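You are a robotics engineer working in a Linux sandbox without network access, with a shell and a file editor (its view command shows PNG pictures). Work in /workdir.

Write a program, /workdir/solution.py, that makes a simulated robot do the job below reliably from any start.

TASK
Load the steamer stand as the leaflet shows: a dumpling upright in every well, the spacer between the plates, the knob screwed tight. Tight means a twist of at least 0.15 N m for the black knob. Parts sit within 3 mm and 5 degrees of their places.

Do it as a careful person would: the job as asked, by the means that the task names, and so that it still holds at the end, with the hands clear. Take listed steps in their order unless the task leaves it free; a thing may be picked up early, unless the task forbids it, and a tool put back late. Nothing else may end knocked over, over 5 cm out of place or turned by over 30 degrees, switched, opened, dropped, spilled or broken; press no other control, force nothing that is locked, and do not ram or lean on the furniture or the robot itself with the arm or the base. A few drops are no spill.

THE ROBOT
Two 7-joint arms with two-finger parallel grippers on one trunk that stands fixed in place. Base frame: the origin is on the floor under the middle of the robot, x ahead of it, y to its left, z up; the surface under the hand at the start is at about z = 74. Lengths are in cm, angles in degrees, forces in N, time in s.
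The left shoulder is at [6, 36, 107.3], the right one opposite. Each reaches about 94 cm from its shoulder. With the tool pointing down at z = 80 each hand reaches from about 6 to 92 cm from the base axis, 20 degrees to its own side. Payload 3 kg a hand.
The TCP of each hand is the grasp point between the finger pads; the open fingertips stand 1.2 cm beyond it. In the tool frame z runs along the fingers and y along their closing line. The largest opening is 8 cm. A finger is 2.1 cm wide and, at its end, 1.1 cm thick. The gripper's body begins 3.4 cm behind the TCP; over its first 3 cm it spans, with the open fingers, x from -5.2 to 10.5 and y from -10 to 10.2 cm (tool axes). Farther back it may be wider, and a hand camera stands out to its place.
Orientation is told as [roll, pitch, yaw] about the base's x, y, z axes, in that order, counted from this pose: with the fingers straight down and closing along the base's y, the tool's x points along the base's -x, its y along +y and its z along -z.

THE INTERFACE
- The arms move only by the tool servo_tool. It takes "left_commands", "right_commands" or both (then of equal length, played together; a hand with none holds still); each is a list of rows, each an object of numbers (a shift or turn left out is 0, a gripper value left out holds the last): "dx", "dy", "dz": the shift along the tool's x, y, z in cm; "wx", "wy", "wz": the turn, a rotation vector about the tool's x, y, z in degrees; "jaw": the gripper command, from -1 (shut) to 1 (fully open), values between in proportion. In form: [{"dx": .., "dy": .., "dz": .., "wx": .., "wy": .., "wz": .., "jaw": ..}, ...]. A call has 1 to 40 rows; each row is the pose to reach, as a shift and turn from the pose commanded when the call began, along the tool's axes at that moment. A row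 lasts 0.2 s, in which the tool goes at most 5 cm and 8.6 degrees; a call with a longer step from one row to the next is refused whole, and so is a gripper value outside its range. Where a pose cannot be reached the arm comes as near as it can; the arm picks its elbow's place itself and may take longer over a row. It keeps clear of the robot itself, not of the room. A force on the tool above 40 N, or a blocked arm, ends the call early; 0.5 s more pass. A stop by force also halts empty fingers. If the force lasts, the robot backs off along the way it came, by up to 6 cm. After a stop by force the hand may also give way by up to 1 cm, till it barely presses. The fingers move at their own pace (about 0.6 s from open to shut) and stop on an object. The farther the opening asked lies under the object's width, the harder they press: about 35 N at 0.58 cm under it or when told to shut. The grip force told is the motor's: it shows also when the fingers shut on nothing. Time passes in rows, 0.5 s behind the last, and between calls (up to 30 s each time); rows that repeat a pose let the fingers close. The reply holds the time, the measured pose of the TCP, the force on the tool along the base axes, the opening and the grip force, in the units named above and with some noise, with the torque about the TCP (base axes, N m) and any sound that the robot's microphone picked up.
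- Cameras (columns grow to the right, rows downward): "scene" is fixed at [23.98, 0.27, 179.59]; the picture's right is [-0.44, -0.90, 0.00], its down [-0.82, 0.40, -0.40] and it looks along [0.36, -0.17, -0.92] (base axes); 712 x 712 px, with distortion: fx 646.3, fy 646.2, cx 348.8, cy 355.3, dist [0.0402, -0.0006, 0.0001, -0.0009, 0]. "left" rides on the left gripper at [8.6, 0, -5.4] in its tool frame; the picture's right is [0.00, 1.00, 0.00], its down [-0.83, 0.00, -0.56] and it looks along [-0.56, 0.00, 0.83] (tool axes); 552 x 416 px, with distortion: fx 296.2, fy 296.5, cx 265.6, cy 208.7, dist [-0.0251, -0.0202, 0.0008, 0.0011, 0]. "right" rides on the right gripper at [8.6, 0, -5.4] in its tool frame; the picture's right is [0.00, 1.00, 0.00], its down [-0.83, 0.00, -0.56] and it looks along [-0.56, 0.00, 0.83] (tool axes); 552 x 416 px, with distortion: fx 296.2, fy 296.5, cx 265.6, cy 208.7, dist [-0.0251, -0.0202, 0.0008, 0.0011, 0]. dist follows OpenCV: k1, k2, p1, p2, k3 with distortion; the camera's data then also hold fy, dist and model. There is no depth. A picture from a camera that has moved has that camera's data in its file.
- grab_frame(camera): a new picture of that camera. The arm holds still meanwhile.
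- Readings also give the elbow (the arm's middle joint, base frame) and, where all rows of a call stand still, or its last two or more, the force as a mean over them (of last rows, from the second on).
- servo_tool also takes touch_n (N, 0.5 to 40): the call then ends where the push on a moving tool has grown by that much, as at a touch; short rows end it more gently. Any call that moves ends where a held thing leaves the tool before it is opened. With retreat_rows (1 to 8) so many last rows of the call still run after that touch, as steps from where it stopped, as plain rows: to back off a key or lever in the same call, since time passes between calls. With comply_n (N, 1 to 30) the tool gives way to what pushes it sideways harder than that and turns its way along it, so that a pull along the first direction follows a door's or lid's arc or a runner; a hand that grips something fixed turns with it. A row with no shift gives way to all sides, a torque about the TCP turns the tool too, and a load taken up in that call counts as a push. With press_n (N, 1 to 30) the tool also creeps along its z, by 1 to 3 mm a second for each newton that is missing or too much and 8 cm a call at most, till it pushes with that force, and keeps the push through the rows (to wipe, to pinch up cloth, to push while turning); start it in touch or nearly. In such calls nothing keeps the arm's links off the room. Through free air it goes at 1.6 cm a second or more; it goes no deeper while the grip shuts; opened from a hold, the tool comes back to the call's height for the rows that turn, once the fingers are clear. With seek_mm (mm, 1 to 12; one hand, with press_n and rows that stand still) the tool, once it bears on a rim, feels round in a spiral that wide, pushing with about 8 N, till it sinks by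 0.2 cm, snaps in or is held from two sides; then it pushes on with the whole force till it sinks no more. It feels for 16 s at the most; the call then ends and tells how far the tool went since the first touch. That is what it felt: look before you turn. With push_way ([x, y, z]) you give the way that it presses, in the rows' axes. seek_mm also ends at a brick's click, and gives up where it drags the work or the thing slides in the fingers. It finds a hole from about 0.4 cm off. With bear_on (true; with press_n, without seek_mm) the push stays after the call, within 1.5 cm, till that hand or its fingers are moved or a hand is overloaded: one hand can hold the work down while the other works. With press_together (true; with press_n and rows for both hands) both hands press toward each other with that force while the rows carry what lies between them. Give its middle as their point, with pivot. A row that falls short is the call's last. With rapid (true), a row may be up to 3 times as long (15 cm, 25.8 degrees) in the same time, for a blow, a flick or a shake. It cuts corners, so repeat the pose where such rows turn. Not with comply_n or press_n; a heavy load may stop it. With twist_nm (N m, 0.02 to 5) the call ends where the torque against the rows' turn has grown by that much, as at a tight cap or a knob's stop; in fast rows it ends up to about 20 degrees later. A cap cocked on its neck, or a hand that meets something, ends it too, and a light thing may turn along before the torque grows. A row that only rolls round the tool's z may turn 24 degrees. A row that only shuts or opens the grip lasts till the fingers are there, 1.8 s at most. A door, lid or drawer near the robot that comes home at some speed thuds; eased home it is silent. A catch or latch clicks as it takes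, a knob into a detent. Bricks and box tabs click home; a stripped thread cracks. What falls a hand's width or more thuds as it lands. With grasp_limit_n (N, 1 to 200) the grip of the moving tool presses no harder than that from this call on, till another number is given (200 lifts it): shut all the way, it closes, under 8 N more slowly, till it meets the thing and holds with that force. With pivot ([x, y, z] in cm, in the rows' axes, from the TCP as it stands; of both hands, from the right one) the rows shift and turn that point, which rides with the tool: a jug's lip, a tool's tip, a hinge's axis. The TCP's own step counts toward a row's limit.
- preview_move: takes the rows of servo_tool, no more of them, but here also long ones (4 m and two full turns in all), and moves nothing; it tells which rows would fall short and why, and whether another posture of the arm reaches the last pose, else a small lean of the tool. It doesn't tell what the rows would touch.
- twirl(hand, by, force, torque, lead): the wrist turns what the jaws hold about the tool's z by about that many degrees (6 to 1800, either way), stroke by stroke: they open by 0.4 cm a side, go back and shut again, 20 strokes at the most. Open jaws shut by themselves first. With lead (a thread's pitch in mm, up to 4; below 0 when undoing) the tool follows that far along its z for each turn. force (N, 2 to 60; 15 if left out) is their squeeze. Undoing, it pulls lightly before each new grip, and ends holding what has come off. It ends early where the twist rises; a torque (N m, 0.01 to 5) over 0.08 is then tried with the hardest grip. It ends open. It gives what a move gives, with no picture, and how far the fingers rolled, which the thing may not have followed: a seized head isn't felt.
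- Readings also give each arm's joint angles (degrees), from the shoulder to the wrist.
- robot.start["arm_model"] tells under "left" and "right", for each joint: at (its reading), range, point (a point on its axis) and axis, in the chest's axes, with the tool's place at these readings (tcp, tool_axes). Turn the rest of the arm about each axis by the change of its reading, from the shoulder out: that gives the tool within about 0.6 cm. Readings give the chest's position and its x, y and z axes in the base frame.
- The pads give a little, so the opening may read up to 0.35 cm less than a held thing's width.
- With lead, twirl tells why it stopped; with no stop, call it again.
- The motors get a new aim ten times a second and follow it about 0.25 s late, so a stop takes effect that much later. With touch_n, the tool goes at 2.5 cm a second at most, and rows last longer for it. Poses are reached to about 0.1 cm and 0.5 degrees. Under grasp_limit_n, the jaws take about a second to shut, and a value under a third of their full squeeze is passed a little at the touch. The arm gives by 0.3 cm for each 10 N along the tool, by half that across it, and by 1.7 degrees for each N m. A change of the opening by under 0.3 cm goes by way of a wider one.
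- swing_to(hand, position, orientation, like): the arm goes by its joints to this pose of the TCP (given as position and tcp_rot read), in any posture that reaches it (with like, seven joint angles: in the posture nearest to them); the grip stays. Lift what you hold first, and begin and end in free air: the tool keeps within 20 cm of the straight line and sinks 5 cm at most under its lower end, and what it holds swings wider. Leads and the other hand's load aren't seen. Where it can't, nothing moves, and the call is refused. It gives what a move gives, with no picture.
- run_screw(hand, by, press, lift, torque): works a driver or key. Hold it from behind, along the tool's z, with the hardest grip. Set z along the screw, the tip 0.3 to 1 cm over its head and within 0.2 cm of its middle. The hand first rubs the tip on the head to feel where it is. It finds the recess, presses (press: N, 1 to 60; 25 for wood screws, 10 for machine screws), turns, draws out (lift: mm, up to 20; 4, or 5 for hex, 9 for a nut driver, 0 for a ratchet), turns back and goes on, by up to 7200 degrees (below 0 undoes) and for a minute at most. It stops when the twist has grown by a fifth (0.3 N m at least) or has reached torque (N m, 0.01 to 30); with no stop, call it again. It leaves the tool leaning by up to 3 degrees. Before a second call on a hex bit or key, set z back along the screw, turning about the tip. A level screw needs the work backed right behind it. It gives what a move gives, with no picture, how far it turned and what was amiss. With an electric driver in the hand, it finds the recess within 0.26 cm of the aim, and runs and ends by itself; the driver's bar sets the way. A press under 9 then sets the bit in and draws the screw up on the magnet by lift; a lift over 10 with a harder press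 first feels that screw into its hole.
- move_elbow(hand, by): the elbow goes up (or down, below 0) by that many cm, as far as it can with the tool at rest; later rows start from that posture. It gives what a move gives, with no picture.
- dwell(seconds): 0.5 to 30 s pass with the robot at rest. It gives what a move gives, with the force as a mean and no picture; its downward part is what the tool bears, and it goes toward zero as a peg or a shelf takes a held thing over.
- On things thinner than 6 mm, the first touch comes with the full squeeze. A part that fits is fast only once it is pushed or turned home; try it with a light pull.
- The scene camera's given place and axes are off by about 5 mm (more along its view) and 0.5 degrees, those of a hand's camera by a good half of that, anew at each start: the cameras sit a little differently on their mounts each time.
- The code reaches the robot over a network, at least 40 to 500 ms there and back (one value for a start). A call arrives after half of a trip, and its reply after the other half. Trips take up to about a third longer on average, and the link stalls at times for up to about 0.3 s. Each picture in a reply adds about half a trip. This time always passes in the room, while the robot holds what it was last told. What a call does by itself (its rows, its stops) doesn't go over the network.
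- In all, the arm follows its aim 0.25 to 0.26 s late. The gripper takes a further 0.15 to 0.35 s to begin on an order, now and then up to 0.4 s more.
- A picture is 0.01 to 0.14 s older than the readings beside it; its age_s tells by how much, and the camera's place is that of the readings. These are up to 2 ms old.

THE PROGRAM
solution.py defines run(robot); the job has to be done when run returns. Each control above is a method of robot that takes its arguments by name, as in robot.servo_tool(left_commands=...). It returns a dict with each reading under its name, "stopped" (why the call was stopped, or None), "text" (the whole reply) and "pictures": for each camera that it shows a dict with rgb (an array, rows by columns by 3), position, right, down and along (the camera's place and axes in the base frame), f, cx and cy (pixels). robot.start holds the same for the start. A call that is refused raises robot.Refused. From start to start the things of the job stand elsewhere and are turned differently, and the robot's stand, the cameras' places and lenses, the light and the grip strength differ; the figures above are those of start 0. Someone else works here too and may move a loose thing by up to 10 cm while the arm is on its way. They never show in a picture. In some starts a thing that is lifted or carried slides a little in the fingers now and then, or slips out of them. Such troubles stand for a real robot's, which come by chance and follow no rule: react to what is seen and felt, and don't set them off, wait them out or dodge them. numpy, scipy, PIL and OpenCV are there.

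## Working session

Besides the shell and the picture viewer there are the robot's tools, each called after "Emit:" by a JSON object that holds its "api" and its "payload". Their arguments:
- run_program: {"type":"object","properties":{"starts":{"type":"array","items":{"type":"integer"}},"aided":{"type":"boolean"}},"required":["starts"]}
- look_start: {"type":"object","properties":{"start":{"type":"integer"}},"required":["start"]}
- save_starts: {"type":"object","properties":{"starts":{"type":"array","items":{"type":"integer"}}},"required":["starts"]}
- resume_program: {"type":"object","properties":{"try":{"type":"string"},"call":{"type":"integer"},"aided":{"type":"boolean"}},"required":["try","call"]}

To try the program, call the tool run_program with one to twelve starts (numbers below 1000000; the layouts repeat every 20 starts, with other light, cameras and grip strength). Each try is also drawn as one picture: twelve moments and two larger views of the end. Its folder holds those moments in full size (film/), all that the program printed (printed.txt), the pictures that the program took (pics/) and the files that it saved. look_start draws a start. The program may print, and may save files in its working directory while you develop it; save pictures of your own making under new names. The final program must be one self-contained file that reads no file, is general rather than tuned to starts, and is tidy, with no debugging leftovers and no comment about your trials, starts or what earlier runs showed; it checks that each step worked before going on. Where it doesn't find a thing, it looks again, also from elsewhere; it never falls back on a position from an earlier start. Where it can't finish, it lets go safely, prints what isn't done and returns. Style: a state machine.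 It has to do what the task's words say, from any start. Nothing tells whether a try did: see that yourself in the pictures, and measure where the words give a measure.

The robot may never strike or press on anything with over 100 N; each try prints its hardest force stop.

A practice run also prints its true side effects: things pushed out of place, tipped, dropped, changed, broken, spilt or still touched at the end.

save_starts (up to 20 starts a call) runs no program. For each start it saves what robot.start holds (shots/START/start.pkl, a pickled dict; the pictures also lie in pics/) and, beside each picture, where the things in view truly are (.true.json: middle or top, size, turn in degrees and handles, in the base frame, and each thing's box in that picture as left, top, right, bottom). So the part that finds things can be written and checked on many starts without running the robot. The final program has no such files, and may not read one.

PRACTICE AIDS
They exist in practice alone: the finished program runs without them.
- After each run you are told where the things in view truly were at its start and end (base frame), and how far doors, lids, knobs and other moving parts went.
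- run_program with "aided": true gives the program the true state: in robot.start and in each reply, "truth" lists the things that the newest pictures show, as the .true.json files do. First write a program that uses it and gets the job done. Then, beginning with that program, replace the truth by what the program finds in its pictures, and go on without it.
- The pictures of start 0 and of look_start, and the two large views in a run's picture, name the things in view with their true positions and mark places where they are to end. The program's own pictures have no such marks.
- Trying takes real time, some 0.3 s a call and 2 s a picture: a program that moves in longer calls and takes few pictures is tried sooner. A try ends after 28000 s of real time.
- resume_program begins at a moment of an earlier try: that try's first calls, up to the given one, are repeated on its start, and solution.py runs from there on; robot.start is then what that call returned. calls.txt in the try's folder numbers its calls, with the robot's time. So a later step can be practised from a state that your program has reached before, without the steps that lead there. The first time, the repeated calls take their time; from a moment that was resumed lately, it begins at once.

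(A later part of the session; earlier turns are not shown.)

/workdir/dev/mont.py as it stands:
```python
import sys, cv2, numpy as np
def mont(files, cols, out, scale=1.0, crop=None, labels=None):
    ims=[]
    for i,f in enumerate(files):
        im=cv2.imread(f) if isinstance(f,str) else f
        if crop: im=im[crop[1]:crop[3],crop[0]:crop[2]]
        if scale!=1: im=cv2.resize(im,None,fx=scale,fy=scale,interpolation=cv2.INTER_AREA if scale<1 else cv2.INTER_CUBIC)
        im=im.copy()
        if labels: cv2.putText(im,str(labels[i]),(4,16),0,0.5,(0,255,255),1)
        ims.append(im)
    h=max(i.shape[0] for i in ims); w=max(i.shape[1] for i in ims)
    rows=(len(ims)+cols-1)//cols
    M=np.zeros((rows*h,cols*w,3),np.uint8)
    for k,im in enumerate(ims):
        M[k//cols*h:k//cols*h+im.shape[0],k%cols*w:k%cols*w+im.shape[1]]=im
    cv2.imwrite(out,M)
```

View /workdir/dev/a.png

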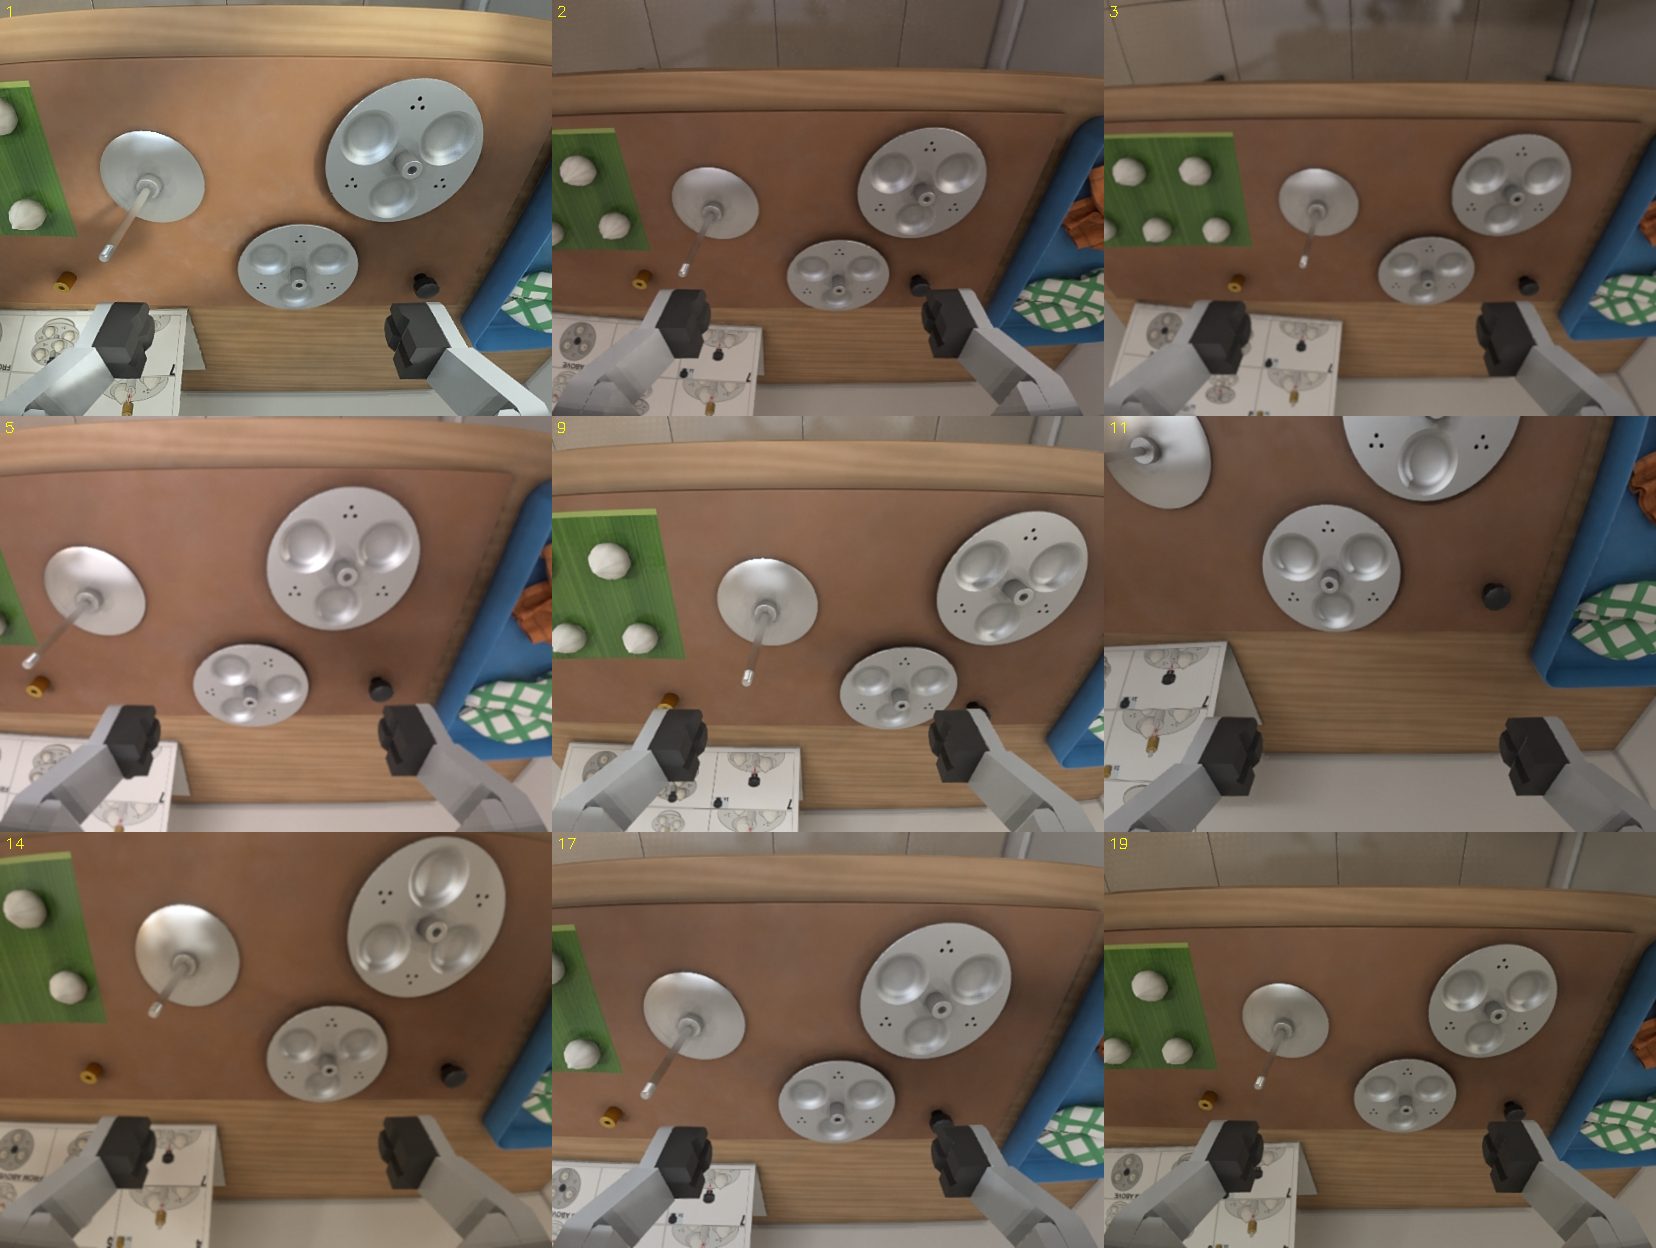

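```bash
cd /workdir; cat > dev/lib0.py <<'E'
import numpy as np, cv2, pickle, time
from scipy.spatial.transform import Rotation as Rot
R0=np.diag([-1.,1,-1])
def rpy(r,p,y): return Rot.from_euler('xyz',[r,p,y],degrees=True).as_matrix()@R0
class Bot:
    def __init__(s,robot):
        s.r=robot; s.last=dict(robot.start); s.n=0; s.shots=[]
    def upd(s,rep):
        s.last.update(rep); return rep
    def pose(s,h): return np.array(s.last[h+'_position']), rpy(*s.last[h+'_tcp_rot'])
    def rows(s,h,p,R,step=4.0,ang=7.5,jaw=None,hold=0):
        p0,Ra=s.pose(h)
        d=Ra.T@(np.array(p,float)-p0); w=Rot.from_matrix(Ra.T@R).as_rotvec(degrees=True)
        n=int(max(1,np.ceil(np.linalg.norm(d)/step),np.ceil(np.linalg.norm(w)/ang)))
        rows=[]
        for i in list(range(1,n+1))+[n]*hold:
            a=i/n
            r=dict(zip(['dx','dy','dz','wx','wy','wz'],map(float,np.r_[d*a,w*a])))
            if jaw is not None: r['jaw']=jaw
            rows.append(r)
        return rows
    def go(s,h,p,R,step=4.0,ang=7.5,jaw=None,hold=1,**kw):
        rows=s.rows(h,p,R,step,ang,jaw,hold)
        t=time.time()
        rep=s.upd(s.r.servo_tool(**{h+'_commands':rows[:40]},**kw))
        q,Q=s.pose(h)
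        print('go',h,np.round(p,2),'->',q,'ang err %.2f'%np.degrees(Rot.from_matrix(Q.T@R).magnitude()),rep['stopped'],'t',rep['t'],'F',rep[h+'_contact_force'],'op',rep[h+'_opening'],list(rep.get('pictures',{})),rep[h+'_joint angles'])
        return rep
    def shot(s,c,name=''):
        rep=s.r.grab_frame(camera=c); s.upd(rep)
        s.shots.append((name,c,{k:v for k,v in rep.items()}))
        return rep['pictures'][c]
    def save(s): pickle.dump(s.shots,open('shots.pkl','wb'))
    def cam_in_tool(s,h):
        c=s.r.start['pictures'][h]; p=np.array(s.r.start[h+'_position']); R=rpy(*s.r.start[h+'_tcp_rot'])
        return R.T@(c['position']-p), R.T@np.c_[c['right'],c['down'],c['along']]
    def look(s,h,target,dist,R):
        cp,cR=s.cam_in_tool(h)
        return np.array(target)-dist*(R@cR[:,2])-R@cp
E
cat dev/lib0.py > solution.py; cat >> solution.py <<'E'
def run(robot):
    b=Bot(robot)
    print([t for t in robot.start.get('truth',[])])
    # leaflet, start 10
    rep=b.go('left',[55,30,105],rpy(0,0,0))
    print(rep['text']); print(rep.keys())
    R=rpy(0,-26,-5)
    for tgt,d in [([84,-14.5,87],30),([80.5,-14.2,80.5],16),([79.5,-27,80.5],16),([84.5,-14.5,87.5],16),([83.5,-27.5,87.5],16),([89,-14.5,95],17),([88,-28,95],17),([82,-2,81.5],17),([85.5,-2,87.5],16)]:
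        p=b.look('right',tgt,d,R)
        p[2]=max(p[2],86)
        if p[1]>-8: p[2]=max(p[2],91)
        b.go('right',p,R); rep=b.shot('right','leaflet')
    print(b.last['text'])
    b.go('right',[60,-25,100],rpy(0,0,0))
    # dumpling, spacer close
    for tgt in ([55,-23.5,77],[68.4,-14.4,76]):
        R=rpy(0,0,0); b.go('right',b.look('right',tgt,16,R),R); b.shot('right','close')
    b.go('right',[50,-35,100],rpy(0,0,0))
    # stand, plate, knob
    for tgt,d,R in (([48,29,77],20,rpy(0,0,0)),([48,29,77],20,rpy(0,30,0)),([51,2,82],24,rpy(0,0,0)),([51,2,86],14,rpy(0,0,0)),([67,37,77],15,rpy(0,0,0))):
        p=b.look('left',tgt,d,R)
        b.go('left',[p[0],p[1],100],R)
        b.go('left',p,R); b.shot('left','close')
        b.go('left',[p[0],p[1],100],R)
    b.save()
E
python3 - <<'E'
import sys; sys.path.insert(0,'/workdir')
from solution import *
class Rb: pass
r=Rb(); r.start=pickle.load(open('/workdir/shots/10/start.pkl','rb'))
b=Bot(r)
print(b.cam_in_tool('left'),b.cam_in_tool('right'))
R=rpy(0,-26,-5); print(R)
for tgt,d in [([84,-14.5,87],30),([80.5,-14.2,80.5],16),([79.5,-27,80.5],16),([84.5,-14.5,87.5],16),([83.5,-27.5,87.5],16),([89,-14.5,95],17),([88,-28,95],17),([82,-2,81.5],17),([85.5,-2,87.5],16)]:
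    print(b.look('right',tgt,d,R))
for tgt,d,R in (([48,29,77],20,rpy(0,0,0)),([48,29,77],20,rpy(0,30,0)),([51,2,82],24,rpy(0,0,0)),([51,2,86],14,rpy(0,0,0)),([67,37,77],15,rpy(0,0,0))):
    print(b.look('left',tgt,d,R))
for i in range(20):
    r.start=pickle.load(open(f'/workdir/shots/{i}/start.pkl','rb'))
    for h in ['left','right']:
        cp,cR=b.cam_in_tool(h); c=r.start['pictures'][h]
        print(i,h,cp.round(2),cR[:,2].round(3),cR[:,0].round(3),c['f'],c['cx'],c['cy'],c['dist'])
E
```

```text
(array([ 8.65,  0.02, -5.4 ]), array([[ 1.500e-03, -8.270e-01, -5.622e-01],
       [ 1.000e+00,  1.900e-03, -2.000e-04],
       [ 1.200e-03, -5.622e-01,  8.270e-01]])) (array([ 8.6 , -0.05, -5.41]), array([[ 1.600e-03, -8.271e-01, -5.621e-01],
       [ 1.000e+00,  1.900e-03,  1.000e-04],
       [ 1.000e-03, -5.621e-01,  8.271e-01]]))
[[-0.89537386  0.08715574  0.43670301]
 [ 0.07833506  0.9961947  -0.03820656]
 [-0.43837115  0.         -0.89879405]]
[ 68.13227354 -13.06457429 100.81704009]
[ 76.7352095  -13.82203863  87.35926222]
[ 75.7352095  -26.62203863  87.35926222]
[ 80.7352095  -14.12203863  94.35926222]
[ 79.7352095  -27.12203863  94.35926222]
[ 84.37071407 -14.04650546 102.35624635]
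[ 83.37071407 -27.54650546 102.35624635]
[77.37071407 -1.54650546 88.85624635]
[81.7352095  -1.62203863 94.35926222]
[45.406 28.984 88.14 ]
[51.3235301 28.984     87.944523 ]
[46.1572  1.9848 96.448 ]
[51.7792  1.9828 92.178 ]
[67.217 36.983 84.005]
0 left [ 8.59  0.   -5.44] [-0.564  0.     0.826] [-0.     1.    -0.001] 296.2 265.6 208.7 [-0.0251 -0.0202  0.0008  0.0011  0.    ]
0 right [ 8.59 -0.02 -5.38] [-0.564  0.     0.826] [-0.     1.    -0.001] 296.2 265.6 208.7 [-0.0251 -0.0202  0.0008  0.0011  0.    ]
1 left [ 8.6  -0.03 -5.41] [-0.562 -0.001  0.827] [-0.     1.     0.001] 296.2 265.6 208.7 [-0.0251 -0.0202  0.0008  0.0011  0.    ]
1 right [ 8.64 -0.03 -5.42] [-0.562 -0.001  0.827] [-0.     1.     0.001] 296.2 265.6 208.7 [-0.0251 -0.0202  0.0008  0.0011  0.    ]
2 left [ 8.59  0.01 -5.41] [-0.562  0.     0.827] [-0.001  1.    -0.001] 296.2 265.6 208.7 [-0.0251 -0.0202  0.0008  0.0011  0.    ]
2 right [ 8.63 -0.01 -5.42] [-0.562  0.001  0.828] [-0.     1.    -0.001] 296.2 265.6 208.7 [-0.0251 -0.0202  0.0008  0.0011  0.    ]
3 left [ 8.64  0.   -5.42] [-0.562  0.     0.827] [0. 1. 0.] 296.2 265.6 208.7 [-0.0251 -0.0202  0.0008  0.0011  0.    ]
3 right [ 8.65  0.04 -5.37] [-0.562 -0.     0.827] [0.    1.    0.001] 296.2 265.6 208.7 [-0.0251 -0.0202  0.0008  0.0011  0.    ]
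4 left [ 8.61  0.01 -5.43] [-0.562 -0.001  0.827] [0.001 1.    0.003] 296.2 265.6 208.7 [-0.0251 -0.0202  0.0008  0.0011  0.    ]
4 right [ 8.63 -0.05 -5.38] [-0.562 -0.002  0.827] [0.002 1.    0.003] 296.2 265.6 208.7 [-0.0251 -0.0202  0.0008  0.0011  0.    ]
5 left [ 8.66  0.01 -5.41] [-0.563  0.001  0.827] [ 0.001  1.    -0.001] 296.2 265.6 208.7 [-0.0251 -0.0202  0.0008  0.0011  0.    ]
5 right [ 8.66  0.   -5.43] [-0.563  0.001  0.827] [ 0.002  1.    -0.   ] 296.2 265.6 208.7 [-0.0251 -0.0202  0.0008  0.0011  0.    ]
6 left [ 8.61 -0.03 -5.41] [-0.563  0.     0.826] [0. 1. 0.] 296.2 265.6 208.7 [-0.0251 -0.0202  0.0008  0.0011  0.    ]
6 right [ 8.63 -0.05 -5.39] [-0.563 -0.     0.826] [0.001 1.    0.001] 296.2 265.6 208.7 [-0.0251 -0.0202  0.0008  0.0011  0.    ]
7 left [ 8.64 -0.   -5.45] [-0.562  0.001  0.827] [-0.001  1.    -0.001] 296.2 265.6 208.7 [-0.0251 -0.0202  0.0008  0.0011  0.    ]
7 right [ 8.62  0.07 -5.38] [-0.562  0.     0.827] [-0.001  1.    -0.001] 296.2 265.6 208.7 [-0.0251 -0.0202  0.0008  0.0011  0.    ]
8 left [ 8.6  -0.02 -5.42] [-0.562 -0.001  0.827] [0.001 1.    0.001] 296.2 265.6 208.7 [-0.0251 -0.0202  0.0008  0.0011  0.    ]
8 right [ 8.67  0.   -5.39] [-0.562 -0.     0.827] [0.001 1.    0.001] 296.2 265.6 208.7 [-0.0251 -0.0202  0.0008  0.0011  0.    ]
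9 left [ 8.6  -0.03 -5.41] [-0.562 -0.001  0.827] [0.    1.    0.001] 296.2 265.6 208.7 [-0.0251 -0.0202  0.0008  0.0011  0.    ]
9 right [ 8.6   0.04 -5.4 ] [-0.562 -0.     0.827] [0.001 1.    0.001] 296.2 265.6 208.7 [-0.0251 -0.0202  0.0008  0.0011  0.    ]
10 left [ 8.65  0.02 -5.4 ] [-0.562 -0.     0.827] [0.002 1.    0.001] 296.2 265.6 208.7 [-0.0251 -0.0202  0.0008  0.0011  0.    ]
10 right [ 8.6  -0.05 -5.41] [-0.562  0.     0.827] [0.002 1.    0.001] 296.2 265.6 208.7 [-0.0251 -0.0202  0.0008  0.0011  0.    ]
11 left [ 8.61  0.   -5.43] [-0.562 -0.     0.827] [-0.  1.  0.] 296.2 265.6 208.7 [-0.0251 -0.0202  0.0008  0.0011  0.    ]
11 right [ 8.65  0.02 -5.38] [-0.562 -0.     0.827] [-0.  1.  0.] 296.2 265.6 208.7 [-0.0251 -0.0202  0.0008  0.0011  0.    ]
12 left [ 8.6   0.01 -5.44] [-0.562  0.001  0.827] [ 0.     1.    -0.001] 296.2 265.6 208.7 [-0.0251 -0.0202  0.0008  0.0011  0.    ]
12 right [ 8.57 -0.03 -5.38] [-0.562  0.     0.827] [ 0.  1. -0.] 296.2 265.6 208.7 [-0.0251 -0.0202  0.0008  0.0011  0.    ]
13 left [ 8.62  0.01 -5.45] [-0.563  0.     0.827] [0. 1. 0.] 296.2 265.6 208.7 [-0.0251 -0.0202  0.0008  0.0011  0.    ]
13 right [ 8.63  0.01 -5.38] [-0.563  0.001  0.826] [0.002 1.    0.   ] 296.2 265.6 208.7 [-0.0251 -0.0202  0.0008  0.0011  0.    ]
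14 left [ 8.61  0.   -5.44] [-0.563 -0.001  0.827] [-0.001  1.     0.001] 296.2 265.6 208.7 [-0.0251 -0.0202  0.0008  0.0011  0.    ]
14 right [ 8.64 -0.03 -5.41] [-0.563 -0.001  0.826] [-0.001  1.     0.001] 296.2 265.6 208.7 [-0.0251 -0.0202  0.0008  0.0011  0.    ]
15 left [ 8.62  0.03 -5.41] [-0.563 -0.001  0.826] [0.001 1.    0.001] 296.2 265.6 208.7 [-0.0251 -0.0202  0.0008  0.0011  0.    ]
15 right [ 8.64  0.04 -5.4 ] [-0.563 -0.002  0.826] [-0.001  1.     0.001] 296.2 265.6 208.7 [-0.0251 -0.0202  0.0008  0.0011  0.    ]
16 left [ 8.62  0.02 -5.43] [-0.561  0.001  0.828] [ 0.001  1.    -0.   ] 296.2 265.6 208.7 [-0.0251 -0.0202  0.0008  0.0011  0.    ]
16 right [ 8.66  0.01 -5.41] [-0.561  0.001  0.828] [ 0.001  1.    -0.001] 296.2 265.6 208.7 [-0.0251 -0.0202  0.0008  0.0011  0.    ]
17 left [ 8.64  0.   -5.39] [-0.562  0.     0.827] [-0.  1. -0.] 296.2 265.6 208.7 [-0.0251 -0.0202  0.0008  0.0011  0.    ]
17 right [ 8.59  0.01 -5.42] [-0.562  0.     0.827] [-0.  1. -0.] 296.2 265.6 208.7 [-0.0251 -0.0202  0.0008  0.0011  0.    ]
18 left [ 8.61  0.01 -5.42] [-0.563  0.001  0.827] [ 0.001  1.    -0.   ] 296.2 265.6 208.7 [-0.0251 -0.0202  0.0008  0.0011  0.    ]
18 right [ 8.61  0.06 -5.38] [-0.563  0.001  0.826] [ 0.001  1.    -0.001] 296.2 265.6 208.7 [-0.0251 -0.0202  0.0008  0.0011  0.    ]
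19 left [ 8.61  0.01 -5.42] [-0.562 -0.     0.827] [-0.  1.  0.] 296.2 265.6 208.7 [-0.0251 -0.0202  0.0008  0.0011  0.    ]
19 right [ 8.59  0.03 -5.41] [-0.562 -0.     0.827] [0.001 1.    0.   ] 296.2 265.6 208.7 [-0.0251 -0.0202  0.0008  0.0011  0.    ]
```

Emit:
{"api": "run_program", "payload": {"starts": [10], "aided": true}}

```text
start 10: the program ran to its end; ended at 73 s after 45 calls; force stops 0; side effects: none; picture: runs/003_start10/film.png
truly, at the start (base frame, cm): steamer stand middle [51.0, 2.0, 81.4], turned -90.0 degrees; steamer plate middle [64.5, 19.0, 76.8], turned -90.0 degrees; rice dumpling middle [45.0, -14.0, 76.9], turned -90.0 degrees; rice dumpling middle [45.0, -23.5, 76.9], turned -53.0 degrees; rice dumpling middle [46.6, -33.1, 76.9], turned -119.0 degrees; steamer plate middle [48.0, 29.0, 76.8], turned -90.0 degrees; rice dumpling middle [56.5, -15.7, 76.9], turned 70.0 degrees; rice dumpling middle [55.0, -23.5, 76.9], turned -53.0 degrees; rice dumpling middle [55.0, -33.0, 76.9], turned -16.0 degrees; brass spacer middle [68.4, -14.4, 76.1], turned 86.0 degrees; black knob middle [67.0, 37.0, 76.4], turned -90.0 degrees; brown board middle [56.0, 2.0, 74.5], turned -90.0 degrees; steamer stand leaflet middle [86.5, -14.5, 87.3], turned -95.0 degrees
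truly, at the end (base frame, cm): steamer stand middle [53.9, -5.5, 81.4], turned -89.0 degrees; steamer plate middle [64.5, 19.0, 76.8], turned -90.0 degrees; rice dumpling middle [45.0, -14.0, 76.9], turned -90.0 degrees; rice dumpling middle [45.0, -23.5, 76.9], turned -53.0 degrees; rice dumpling middle [46.6, -33.1, 76.9], turned -119.0 degrees; steamer plate middle [48.0, 29.0, 76.8], turned -90.0 degrees; rice dumpling middle [56.5, -15.7, 76.9], turned 70.0 degrees; rice dumpling middle [55.0, -23.5, 76.9], turned -53.0 degrees; rice dumpling middle [55.0, -33.0, 76.9], turned -16.0 degrees; brass spacer middle [68.4, -14.4, 76.1], turned 86.0 degrees; black knob middle [67.0, 37.0, 76.4], turned -90.0 degrees; checked towel middle [69.3, 61.5, 76.9]; blue plastic basin middle [59.5, 60.7, 76.5], turned -90.0 degrees; orange t-shirt middle [48.9, 61.2, 77.8]; brown board middle [56.0, 2.0, 74.5], turned -90.0 degrees
-0.2, 0.0] op 8.03 [] [5.8, 37.2, 14.8, 102.1, -13.3, 42.4, 27.2]
go right [ 50 -35 100] -> [ 49.88 -35.05 100.06] ang err 0.32 None t 39.7 F [-0.5, 0.3, -0.1] op 8.03 [] [-10.9, -13.4, 12.0, 144.5, 4.0, 48.7, -1.8]
go left [ 45.41  28.98 100.  ] -> [ 45.43  28.86 100.09] ang err 0.10 None t 41.5 F [-0.2, 0.4, -0.2] op 8.02 [] [10.9, -20.1, -0.6, 151.2, -0.3, 48.8, 10.5]
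go left [45.41 28.98 88.14] -> [45.37 29.18 88.14] ang err 0.00 None t 43.4 F [-0.5, 0.0, 0.5] op 8.02 [] [10.5, -3.3, -0.7, 156.3, -0.1, 27.0, 9.9]
go left [ 45.41  28.98 100.  ] -> [45.39 28.71 99.97] ang err 0.10 None t 45.8 F [-0.7, -0.9, 0.5] op 8.02 [] [10.6, -20.0, -0.1, 151.3, -0.1, 48.6, 10.5]
go left [ 51.32  28.98 100.  ] -> [ 51.28  29.01 100.06] ang err 0.36 None t 48.0 F [-0.8, 0.0, 0.0] op 8.02 [] [9.6, 7.6, -2.5, 117.3, 4.0, 85.3, 5.5]
go left [51.32 28.98 87.94] -> [51.42 29.21 87.81] ang err 0.28 None t 50.0 F [-0.4, 1.0, 0.5] op 8.02 [] [9.4, 18.7, -2.2, 122.0, 4.3, 69.4, 4.5]
go left [ 51.32  28.98 100.  ] -> [51.03 28.99 99.88] ang err 0.53 None t 52.6 F [-0.2, 0.7, -0.2] op 8.02 [] [9.3, 6.9, -2.1, 118.4, 3.8, 84.2, 6.2]
go left [ 46.16   1.98 100.  ] -> [ 46.48   2.03 100.35] ang err 0.28 None t 55.2 F [-0.3, 0.0, -0.1] op 8.02 [] [25.5, 1.3, 14.5, 127.6, -0.3, 51.0, 40.0]
go left [46.16  1.98 96.45] -> [46.05  2.19 96.43] ang err 0.28 None t 56.5 F [-0.5, -0.2, -0.2] op 8.02 [] [25.6, 4.2, 14.6, 130.6, -1.3, 45.3, 40.8]
go left [ 46.16   1.98 100.  ] -> [ 46.09   1.81 100.  ] ang err 0.32 None t 58.7 F [-0.4, 0.8, -0.3] op 8.02 [] [25.6, 1.4, 14.9, 127.9, -0.4, 50.8, 41.0]
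go left [ 51.78   1.98 100.  ] -> [ 51.81   1.92 100.04] ang err 0.28 None t 60.3 F [0.0, 0.3, 0.4] op 8.02 [] [23.9, 8.5, 13.1, 118.8, -2.3, 53.0, 38.5]
go left [51.78  1.98 92.18] -> [51.99  1.92 92.25] ang err 0.47 None t 61.9 F [-0.1, 0.5, 0.0] op 8.02 [] [24.4, 15.7, 12.4, 122.0, -5.4, 42.7, 40.1]
go left [ 51.78   1.98 100.  ] -> [51.64  1.94 99.89] ang err 0.47 None t 64.2 F [0.2, 1.5, 0.2] op 8.02 [] [23.7, 8.3, 13.3, 119.6, -2.2, 52.1, 38.5]
go left [ 67.22  36.98 100.  ] -> [ 67.42  37.27 100.22] ang err 0.30 None t 67.3 F [0.2, 0.4, 0.2] op 8.02 [] [1.1, 15.2, -2.4, 109.0, 0.5, 56.0, -1.6]
go left [67.22 36.98 84.01] -> [67.11 36.69 83.78] ang err 0.30 None t 69.5 F [0.2, -0.5, -0.7] op 8.02 [] [3.1, 30.1, -3.8, 113.7, 2.8, 36.5, -2.6]
go left [ 67.22  36.98 100.  ] -> [ 67.15  36.85 100.08] ang err 0.33 None t 72.4 F [0.8, 0.3, 0.8] op 8.02 [] [3.4, 14.9, -4.5, 109.6, 1.5, 55.7, -1.5]
```

```bash
cd /workdir/runs/003_start10; ls . pics film; head -c 7000 printed.txt; cat calls.txt | head -20; cd /workdir/dev; python3 -c "
from mont import *
import glob
f=sorted(glob.glob('../runs/003_start10/pics/*_right.png'))
print(f)
ims=[cv2.rotate(cv2.imread(x),cv2.ROTATE_180) for x in f[1:10]]
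mont(ims,3,'a.png',1.15)
"
```

```text
.:
calls.txt
film
film.png
pics
printed.txt
shots.pkl
solution.py

film:
00_0s.png
01_5s.png
02_13s.png
03_19s.png
04_25s.png
05_31s.png
06_44s.png
07_50s.png
08_57s.png
09_62s.png
10_68s.png
11_73s.png

pics:
000_left.json
000_left.png
000_right.json
000_right.png
000_scene.json
000_scene.png
003_right.json
003_right.png
006_right.json
006_right.png
008_right.json
008_right.png
011_right.json
011_right.png
013_right.json
013_right.png
016_right.json
016_right.png
018_right.json
018_right.png
021_right.json
021_right.png
023_right.json
023_right.png
027_right.json
027_right.png
029_right.json
029_right.png
035_left.json
035_left.png
040_left.json
040_left.png
045_left.json
045_left.png
050_left.json
050_left.png
055_left.json
055_left.png
[{'name': 'steamer stand', 'centre': [51.0, 2.0, 81.4], 'size': [11.6, 11.6, 12.8], 'yaw': -90.0, 'tilt': 0, 'foot_top_z': [75.0, 87.8]}, {'name': 'steamer plate', 'centre': [64.5, 19.0, 76.8], 'size': [16.0, 16.0, 3.6], 'yaw': -90.0, 'tilt': 0, 'foot_top_z': [75.0, 78.6]}, {'name': 'rice dumpling', 'centre': [45.0, -14.0, 76.9], 'size': [3.8, 3.6, 3.9], 'yaw': -90.0, 'tilt': 0, 'foot_top_z': [75.0, 78.9]}, {'name': 'rice dumpling', 'centre': [45.0, -23.5, 76.9], 'size': [3.8, 3.6, 3.9], 'yaw': -53.0, 'tilt': 0, 'foot_top_z': [75.0, 78.9]}, {'name': 'rice dumpling', 'centre': [46.6, -33.1, 76.9], 'size': [3.8, 3.6, 3.9], 'yaw': -119.0, 'tilt': 0, 'foot_top_z': [75.0, 78.9]}, {'name': 'steamer plate', 'centre': [48.0, 29.0, 76.8], 'size': [16.0, 16.0, 3.6], 'yaw': -90.0, 'tilt': 0, 'foot_top_z': [75.0, 78.6]}, {'name': 'rice dumpling', 'centre': [56.5, -15.7, 76.9], 'size': [3.8, 3.6, 3.9], 'yaw': 70.0, 'tilt': 0, 'foot_top_z': [75.0, 78.9]}, {'name': 'rice dumpling', 'centre': [55.0, -23.5, 76.9],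 'size': [3.8, 3.6, 3.9], 'yaw': -53.0, 'tilt': 0, 'foot_top_z': [75.0, 78.9]}, {'name': 'rice dumpling', 'centre': [55.0, -33.0, 76.9], 'size': [3.8, 3.6, 3.9], 'yaw': -16.0, 'tilt': 0, 'foot_top_z': [75.0, 78.9]}, {'name': 'brass spacer', 'centre': [68.4, -14.4, 76.1], 'size': [2.2, 2.1, 2.2], 'yaw': 86.0, 'tilt': 0, 'foot_top_z': [75.0, 77.2]}, {'name': 'black knob', 'centre': [67.0, 37.0, 76.4], 'size': [3.2, 3.2, 2.9], 'yaw': -90.0, 'tilt': 0, 'foot_top_z': [75.0, 77.9]}, {'name': 'brown board', 'centre': [56.0, 2.0, 74.5], 'size': [86.0, 35.0, 1.0], 'yaw': -90.0, 'tilt': 0, 'foot_top_z': [74.0, 75.0]}, {'name': 'steamer stand leaflet', 'centre': [86.5, -14.5, 87.3], 'size': [42.0, 19.3, 26.5], 'yaw': -95.0, 'tilt': 0, 'foot_top_z': [74.0, 100.5]}]
go left [ 55  30 105] -> [ 55.01  30.11 104.9 ] ang err 0.10 None t 2.0 F [-0.1, -0.3, -0.7] op 8.02 [] [9.8, -7.8, -2.9, 131.0, -0.4, 56.8, 7.2]
t: 2.0
left_position: [55.01, 30.11, 104.9]
left_tcp_rot: [-0.1, 0.0, 0.0]
left_contact_force: [-0.1, -0.3, -0.7]
left_torque: [0.02, 0.01, 0.02]
left_opening: 8.02
left_finger_force: 0.1
left_joint angles: [9.8, -7.8, -2.9, 131.0, -0.4, 56.8, 7.2]
left_elbow: [9.83, 35.83, 139.74]
right_position: [52.31, -34.2, 105.99]
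right_tcp_rot: [0.0, 0.0, 0.0]
right_contact_force: [0.0, -0.1, -0.8]
right_torque: [0.02, 0.0, 0.03]
right_opening: 8.03
right_finger_force: 0.1
right_joint angles: [1.6, -13.6, 0.6, 135.5, 0.2, 58.1, 2.1]
right_elbow: [6.71, -36.02, 139.95]
left joints allow a turn about the tool's z of: [220.0, -110.0]
chest position: [0.01, 0.01, 107.31]
chest axes: [[1.0, 0.0002, 0.0], [-0.0002, 1.0, 0.0], [0.0, 0.0, 1.0]]
dict_keys(['stopped', 'text', 't', 'left_position', 'left_tcp_rot', 'left_contact_force', 'left_torque', 'left_opening', 'left_finger_force', 'left_joint angles', 'left_elbow', 'right_position', 'right_tcp_rot', 'right_contact_force', 'right_torque', 'right_opening', 'right_finger_force', 'right_joint angles', 'right_elbow', "left joints allow a turn about the tool's z of", 'chest position', 'chest axes', 'truth', 'pictures'])
go right [ 68.13 -13.06 100.82] -> [ 68.04 -13.12 100.63] ang err 0.17 None t 4.6 F [-0.2, -0.2, 0.4] op 8.03 [] [13.5, 14.9, 7.6, 116.4, -28.5, 28.0, 48.4]
go right [ 76.74 -13.82  87.36] -> [ 76.76 -13.89  87.58] ang err 0.17 None t 7.3 F [-0.5, 0.2, -0.8] op 8.03 [] [14.3, 39.5, 2.9, 98.1, -32.3, 21.0, 49.4]
go right [ 75.74 -26.62  87.36] -> [ 75.97 -26.67  87.34] ang err 0.52 None t 10.0 F [0.4, -0.4, 0.6] op 8.03 [] [1.4, 34.8, 4.7, 108.3, -30.5, 12.8, 37.6]
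go right [ 80.74 -14.12  94.36] -> [ 80.53 -14.    94.38] ang err 0.32 None t 12.8 F [-0.8, 0.4, 0.0] op 8.03 [] [11.3, 38.7, 7.0, 88.8, -26.5, 31.1, 41.1]
go right [ 79.74 -27.12  94.36] -> [ 79.79 -27.2   94.37] ang err 0.21 None t 15.6 F [-0.7, 0.5, 0.3] op 8.03 [] [-2.4, 32.9, 9.8, 100.0, -24.3, 23.4, 30.2]
go right [ 84.37 -14.05 102.36] -> [ 84.26 -13.85 102.14] ang err 0.36 None t 18.7 F [-0.9, -0.7, 0.5] op 8.03 [] [9.9, 40.4, 10.0, 74.9, -23.7, 42.6, 35.5]
go right [ 83.37 -27.55 102.36] -> [ 83.7  -27.57 102.27] ang err 0.21 None t 21.4 F [0.6, -0.3, -0.4] op 8.03 [] [-2.4, 33.3, 11.2, 87.0, -18.5, 35.8, 23.1]
go right [77.37 -1.55 91.  ] -> [77.31 -1.5  91.38] ang err 0.18 None t 25.1 F [-0.6, -0.8, 0.5] op 8.03 [] [22.7, 44.7, 5.6, 82.2, -30.9, 34.2, 53.8]
go right [81.74 -1.62 94.36] -> [81.61 -1.73 94.33] ang err 0.15 None t 27.3 F [-0.1, 0.8, 0.0] op 8.03 [] [21.4, 50.4, 7.0, 68.1, -27.7, 41.9, 47.4]
taken
go right [ 60 -25 100] -> [ 60.08 -25.02  99.79] ang err 0.30 None t 31.1 F [-0.9, 0.0, 0.9] op 8.03 [] [-4.1, 5.7, 15.8, 123.1, -1.7, 51.6, 12.9]
go right [ 54.61 -23.45  84.82] -> [ 54.48 -23.31  84.76] ang err 0.33 None t 33.3 F [-0.2, 0.6, -0.9] op 8.03 [] [-3.2, 15.8, 16.8, 137.1, -10.3, 28.1, 22.3]
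go right [ 68.01 -14.35  83.82] -> [ 68.01 -14.33  83.96] ang err 0.41 None t 36.2 F [0.3, -0.2, 0.0] op 8.03 [] [5.8, 37.2, 14.8, 102.1, -13.3, 42.4, 27.2]
go right [ 50 -35 100] -> [ 49.88 -35.05 100.06] ang err 0.32 None t 39.7 F [-0.5, 0.3, -0.1] op 8.03 [] [-10.9, -13.4, 12.0, 144.5, 4.0, 48.7, -1.8]
go left [ 45.41  28.98 100.  ] -> [ 45.43  28.86 100.09] ang err 0.10 None t 41.5 F [-0.2, 0.4, -0.2] op 8.02 [] [10.9, -20.1, -0.6, 151.2, -0.3, 48.8, 10.5]
go left [45.41 28.98 88.14] -> [45.37 29.18 88.14] ang err 0.00 None t 43.4 F [-0.5, 0.0, 0.5] op 8.02 [] [10.5, -3.3, -0.7, 156.3, -0.1, 27.0, 9.9]
go left [ 45.41  28.98 100.  ] -> [45.39 28.71 99.97] ang err 0.10 None t 45.8 F [-0.7, -0.9, 0.5] op 8.02 [] [10.6, -20.0, -0.1, 151.3, -0.1, 48.6, 10.5]
go left [ 51.32  28.98 100.  ] -> [ 51.28  29.01 100.06] ang err 0.36 None t 48.0 F [-0.8, 0.0, 0.0] op 8.02 [] [9.6, 7.6, -2.5, 117.3, 4.0, 85.3, 5.5]
go left [51.32 28.98 87.94] -> [51.42 29.21 87.81] ang err 0.28 None t 50.0 F [-0.4, 1.0, 0.5] op 8.02 [] [9.4, 18.7, -2.2, 122.0, 4.3, 69.4, 4.5]
go left [ 51.32  28.98 100.  ] -> [51.03 28.99 99.88] ang err 0.53 None t 52.6 F [-0.2, 0.7, -0.2] op 8.02 [] [9.3, 6.9, -2.1, 118.4, 3.8, 84.2, 6.2]
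go left [ 46.16   1.98 100.  ] -> [ 46.48   2.03 100.35] ang err 0.28 None t 55.2 F [-0.3, 0.0, -0.1] op 8.02 [] [25.5, 1.3, 14.5, 127.6, -0.3, 51.0, 40.0]
go left [46.16  1.98 96.45] -> [46.05  2.19 96.43] ang err 0.28 None t 56.5 F [-0.5, -0.2, -0.2] op 8.02 [] [25.6, 4.2, 14.6, 130.6, -1.3, 45.3, 40.8]
go left [ 46.16   1.98 100.  ] -> [ 46.09   1.81 100.  ] ang err 0.32 None t 58.7 F [-0.4, 0.8, -0.3] op 8.02 [] [25.6, 1.4, 14.9, 127.9, -0.4, 50.8, 41.0]
go left [ 51.78   1.98 100.  ] -> [ 51.81   1.92 100.04] ang err 0.28 None t 60.3 F [0.0, 0.3, 0.4] op 8.02 [] [23.9, 8.5, 13.1, 118.8, -2.3, 53.0, 38.5]
go left [51.78  1.98 92.18] -> [51.99  1.92 92.25] ang err 0.47 None t 61.9 F [-0.1, 0.5, 0.0] op 8.02 [] [24.4, 15.7, 12.4, 122.0, -5.4, 42.7, 40.1]
go left [ 51.78   1.98 100.  ] -> [51.64  1.94 99.89] ang err 0.47 None t 64.2 F [0.2, 1.5, 0.2] op 8.02 [] [23.7, 8.3, 13.3, 119.6, -2.2, 52.1, 38.5]
go left [ 67.22  36.98 100.  ] -> [ 67.42  37.27 100.22] ang err1 2.0 s servo_tool
2 4.6 s servo_tool
3 5.0 s grab_frame
4 7.3 s servo_tool
5 7.8 s grab_frame
6 10.0 s servo_tool
7 10.4 s grab_frame
8 12.8 s servo_tool
9 13.2 s grab_frame
10 15.6 s servo_tool
11 16.1 s grab_frame
12 18.7 s servo_tool
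13 19.1 s grab_frame
14 21.4 s servo_tool
15 21.9 s grab_frame
16 25.1 s servo_tool
17 25.6 s grab_frame
18 27.3 s servo_tool
19 27.8 s grab_frame
20 31.1 s servo_tool
['../runs/003_start10/pics/000_right.png', '../runs/003_start10/pics/003_right.png', '../runs/003_start10/pics/006_right.png', '../runs/003_start10/pics/008_right.png', '../runs/003_start10/pics/011_right.png', '../runs/003_start10/pics/013_right.png', '../runs/003_start10/pics/016_right.png', '../runs/003_start10/pics/018_right.png', '../runs/003_start10/pics/021_right.png', '../runs/003_start10/pics/023_right.png', '../runs/003_start10/pics/027_right.png', '../runs/003_start10/pics/029_right.png']
```

View /workdir/dev/a.png

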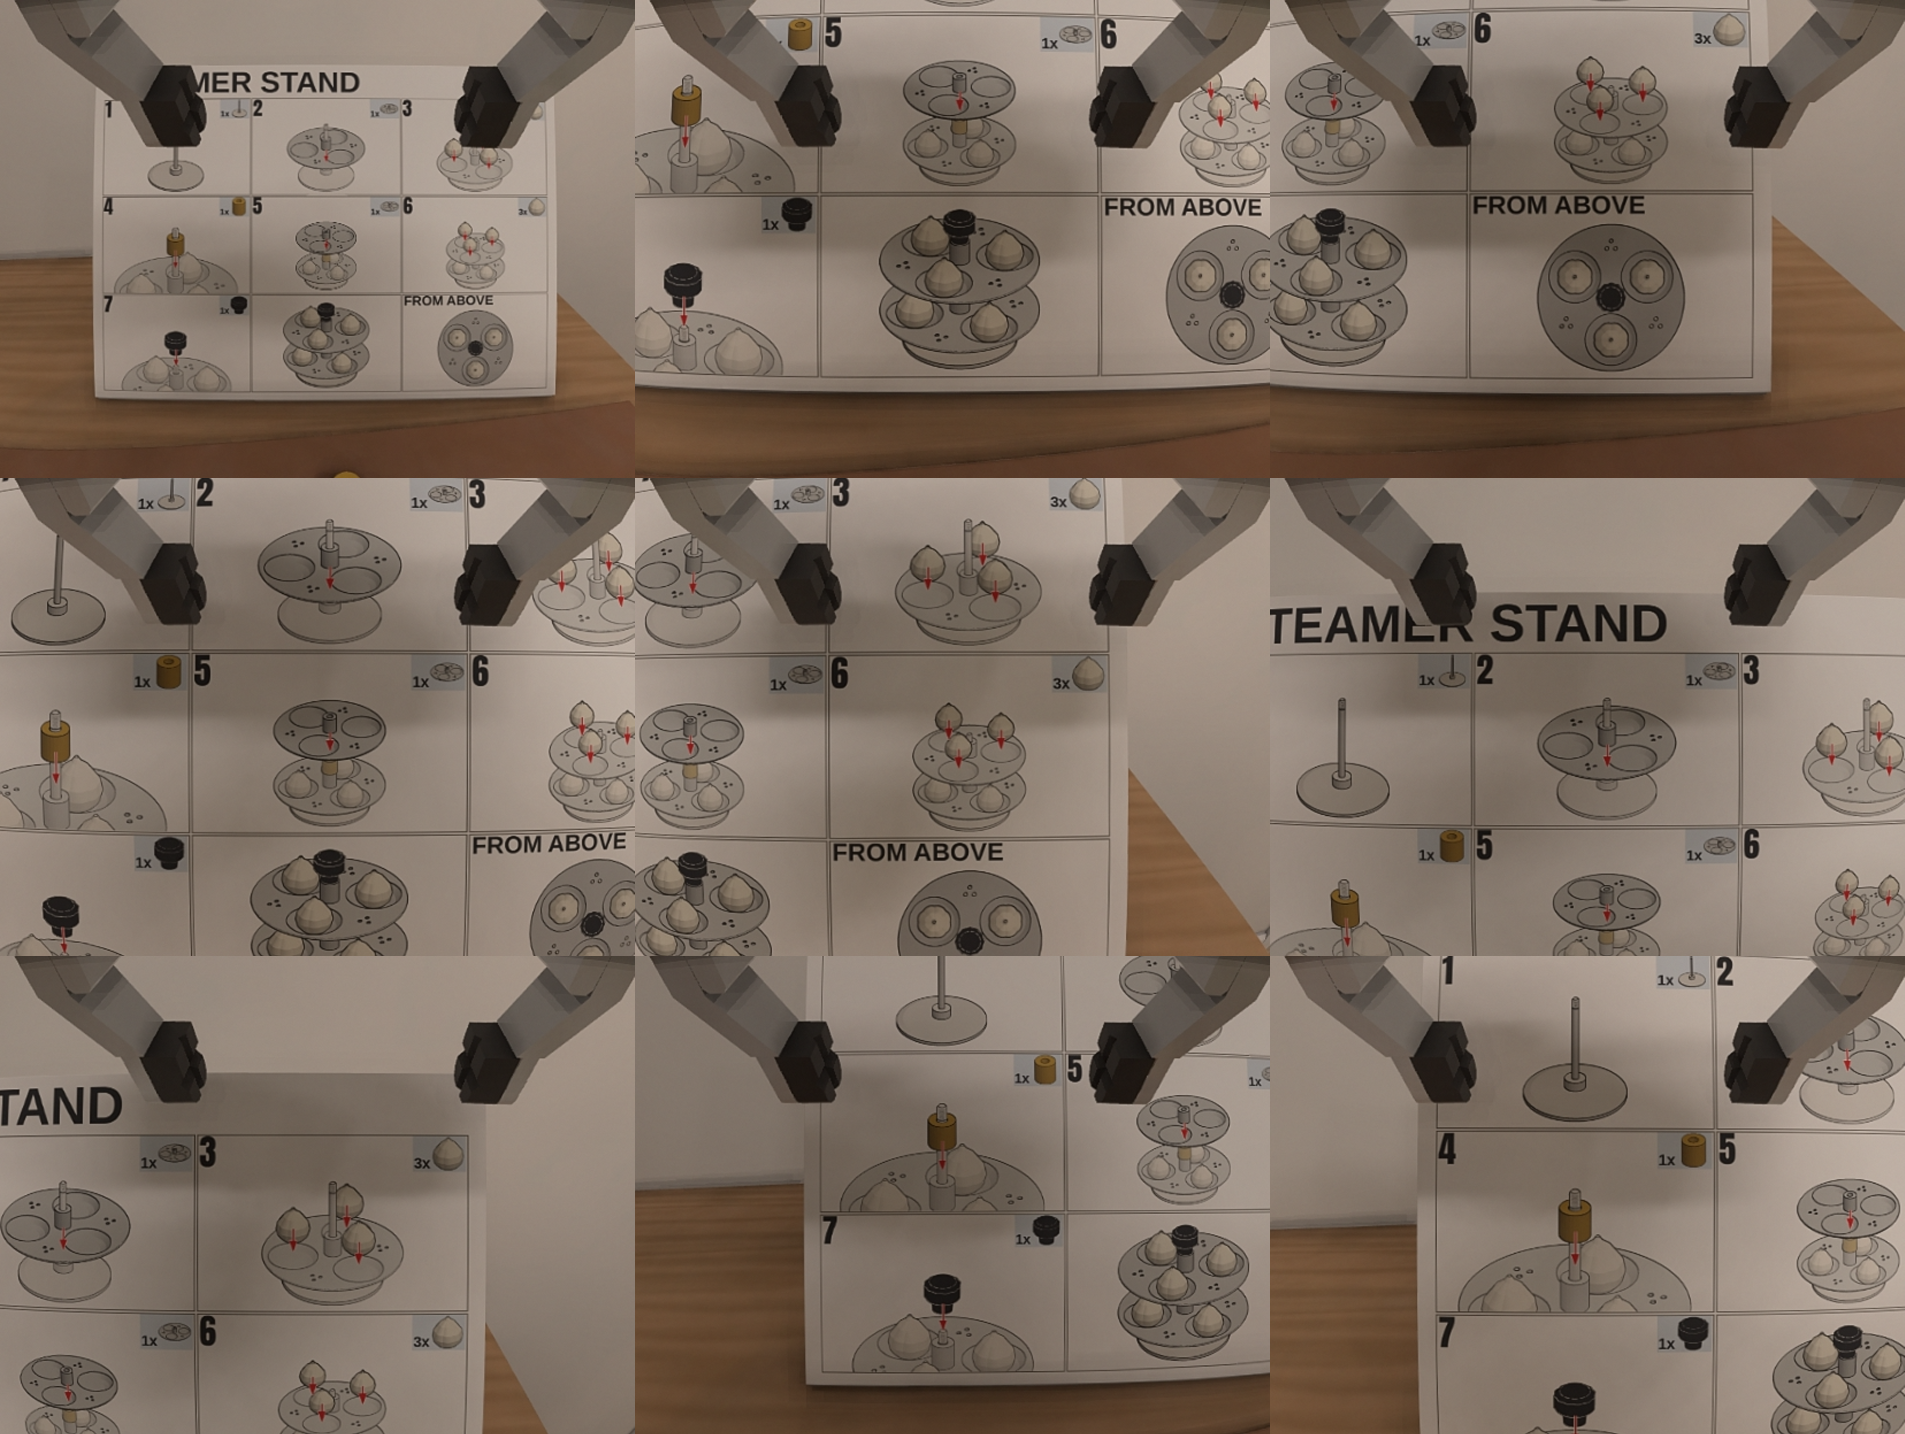

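```bash
cd /workdir/dev; python3 -c "
from mont import *
import glob
f=sorted(glob.glob('../runs/003_start10/pics/*_right.png'))[10:]+sorted(glob.glob('../runs/003_start10/pics/*_left.png'))[1:]
f=[x for x in f if '045' not in x or 1]
mont(f[:4],2,'a.png',1.7)
mont(f[4:]+['../runs/003_start10/film/11_73s.png'],2,'b.png',1.5)
"
```

```text
(no output)
```

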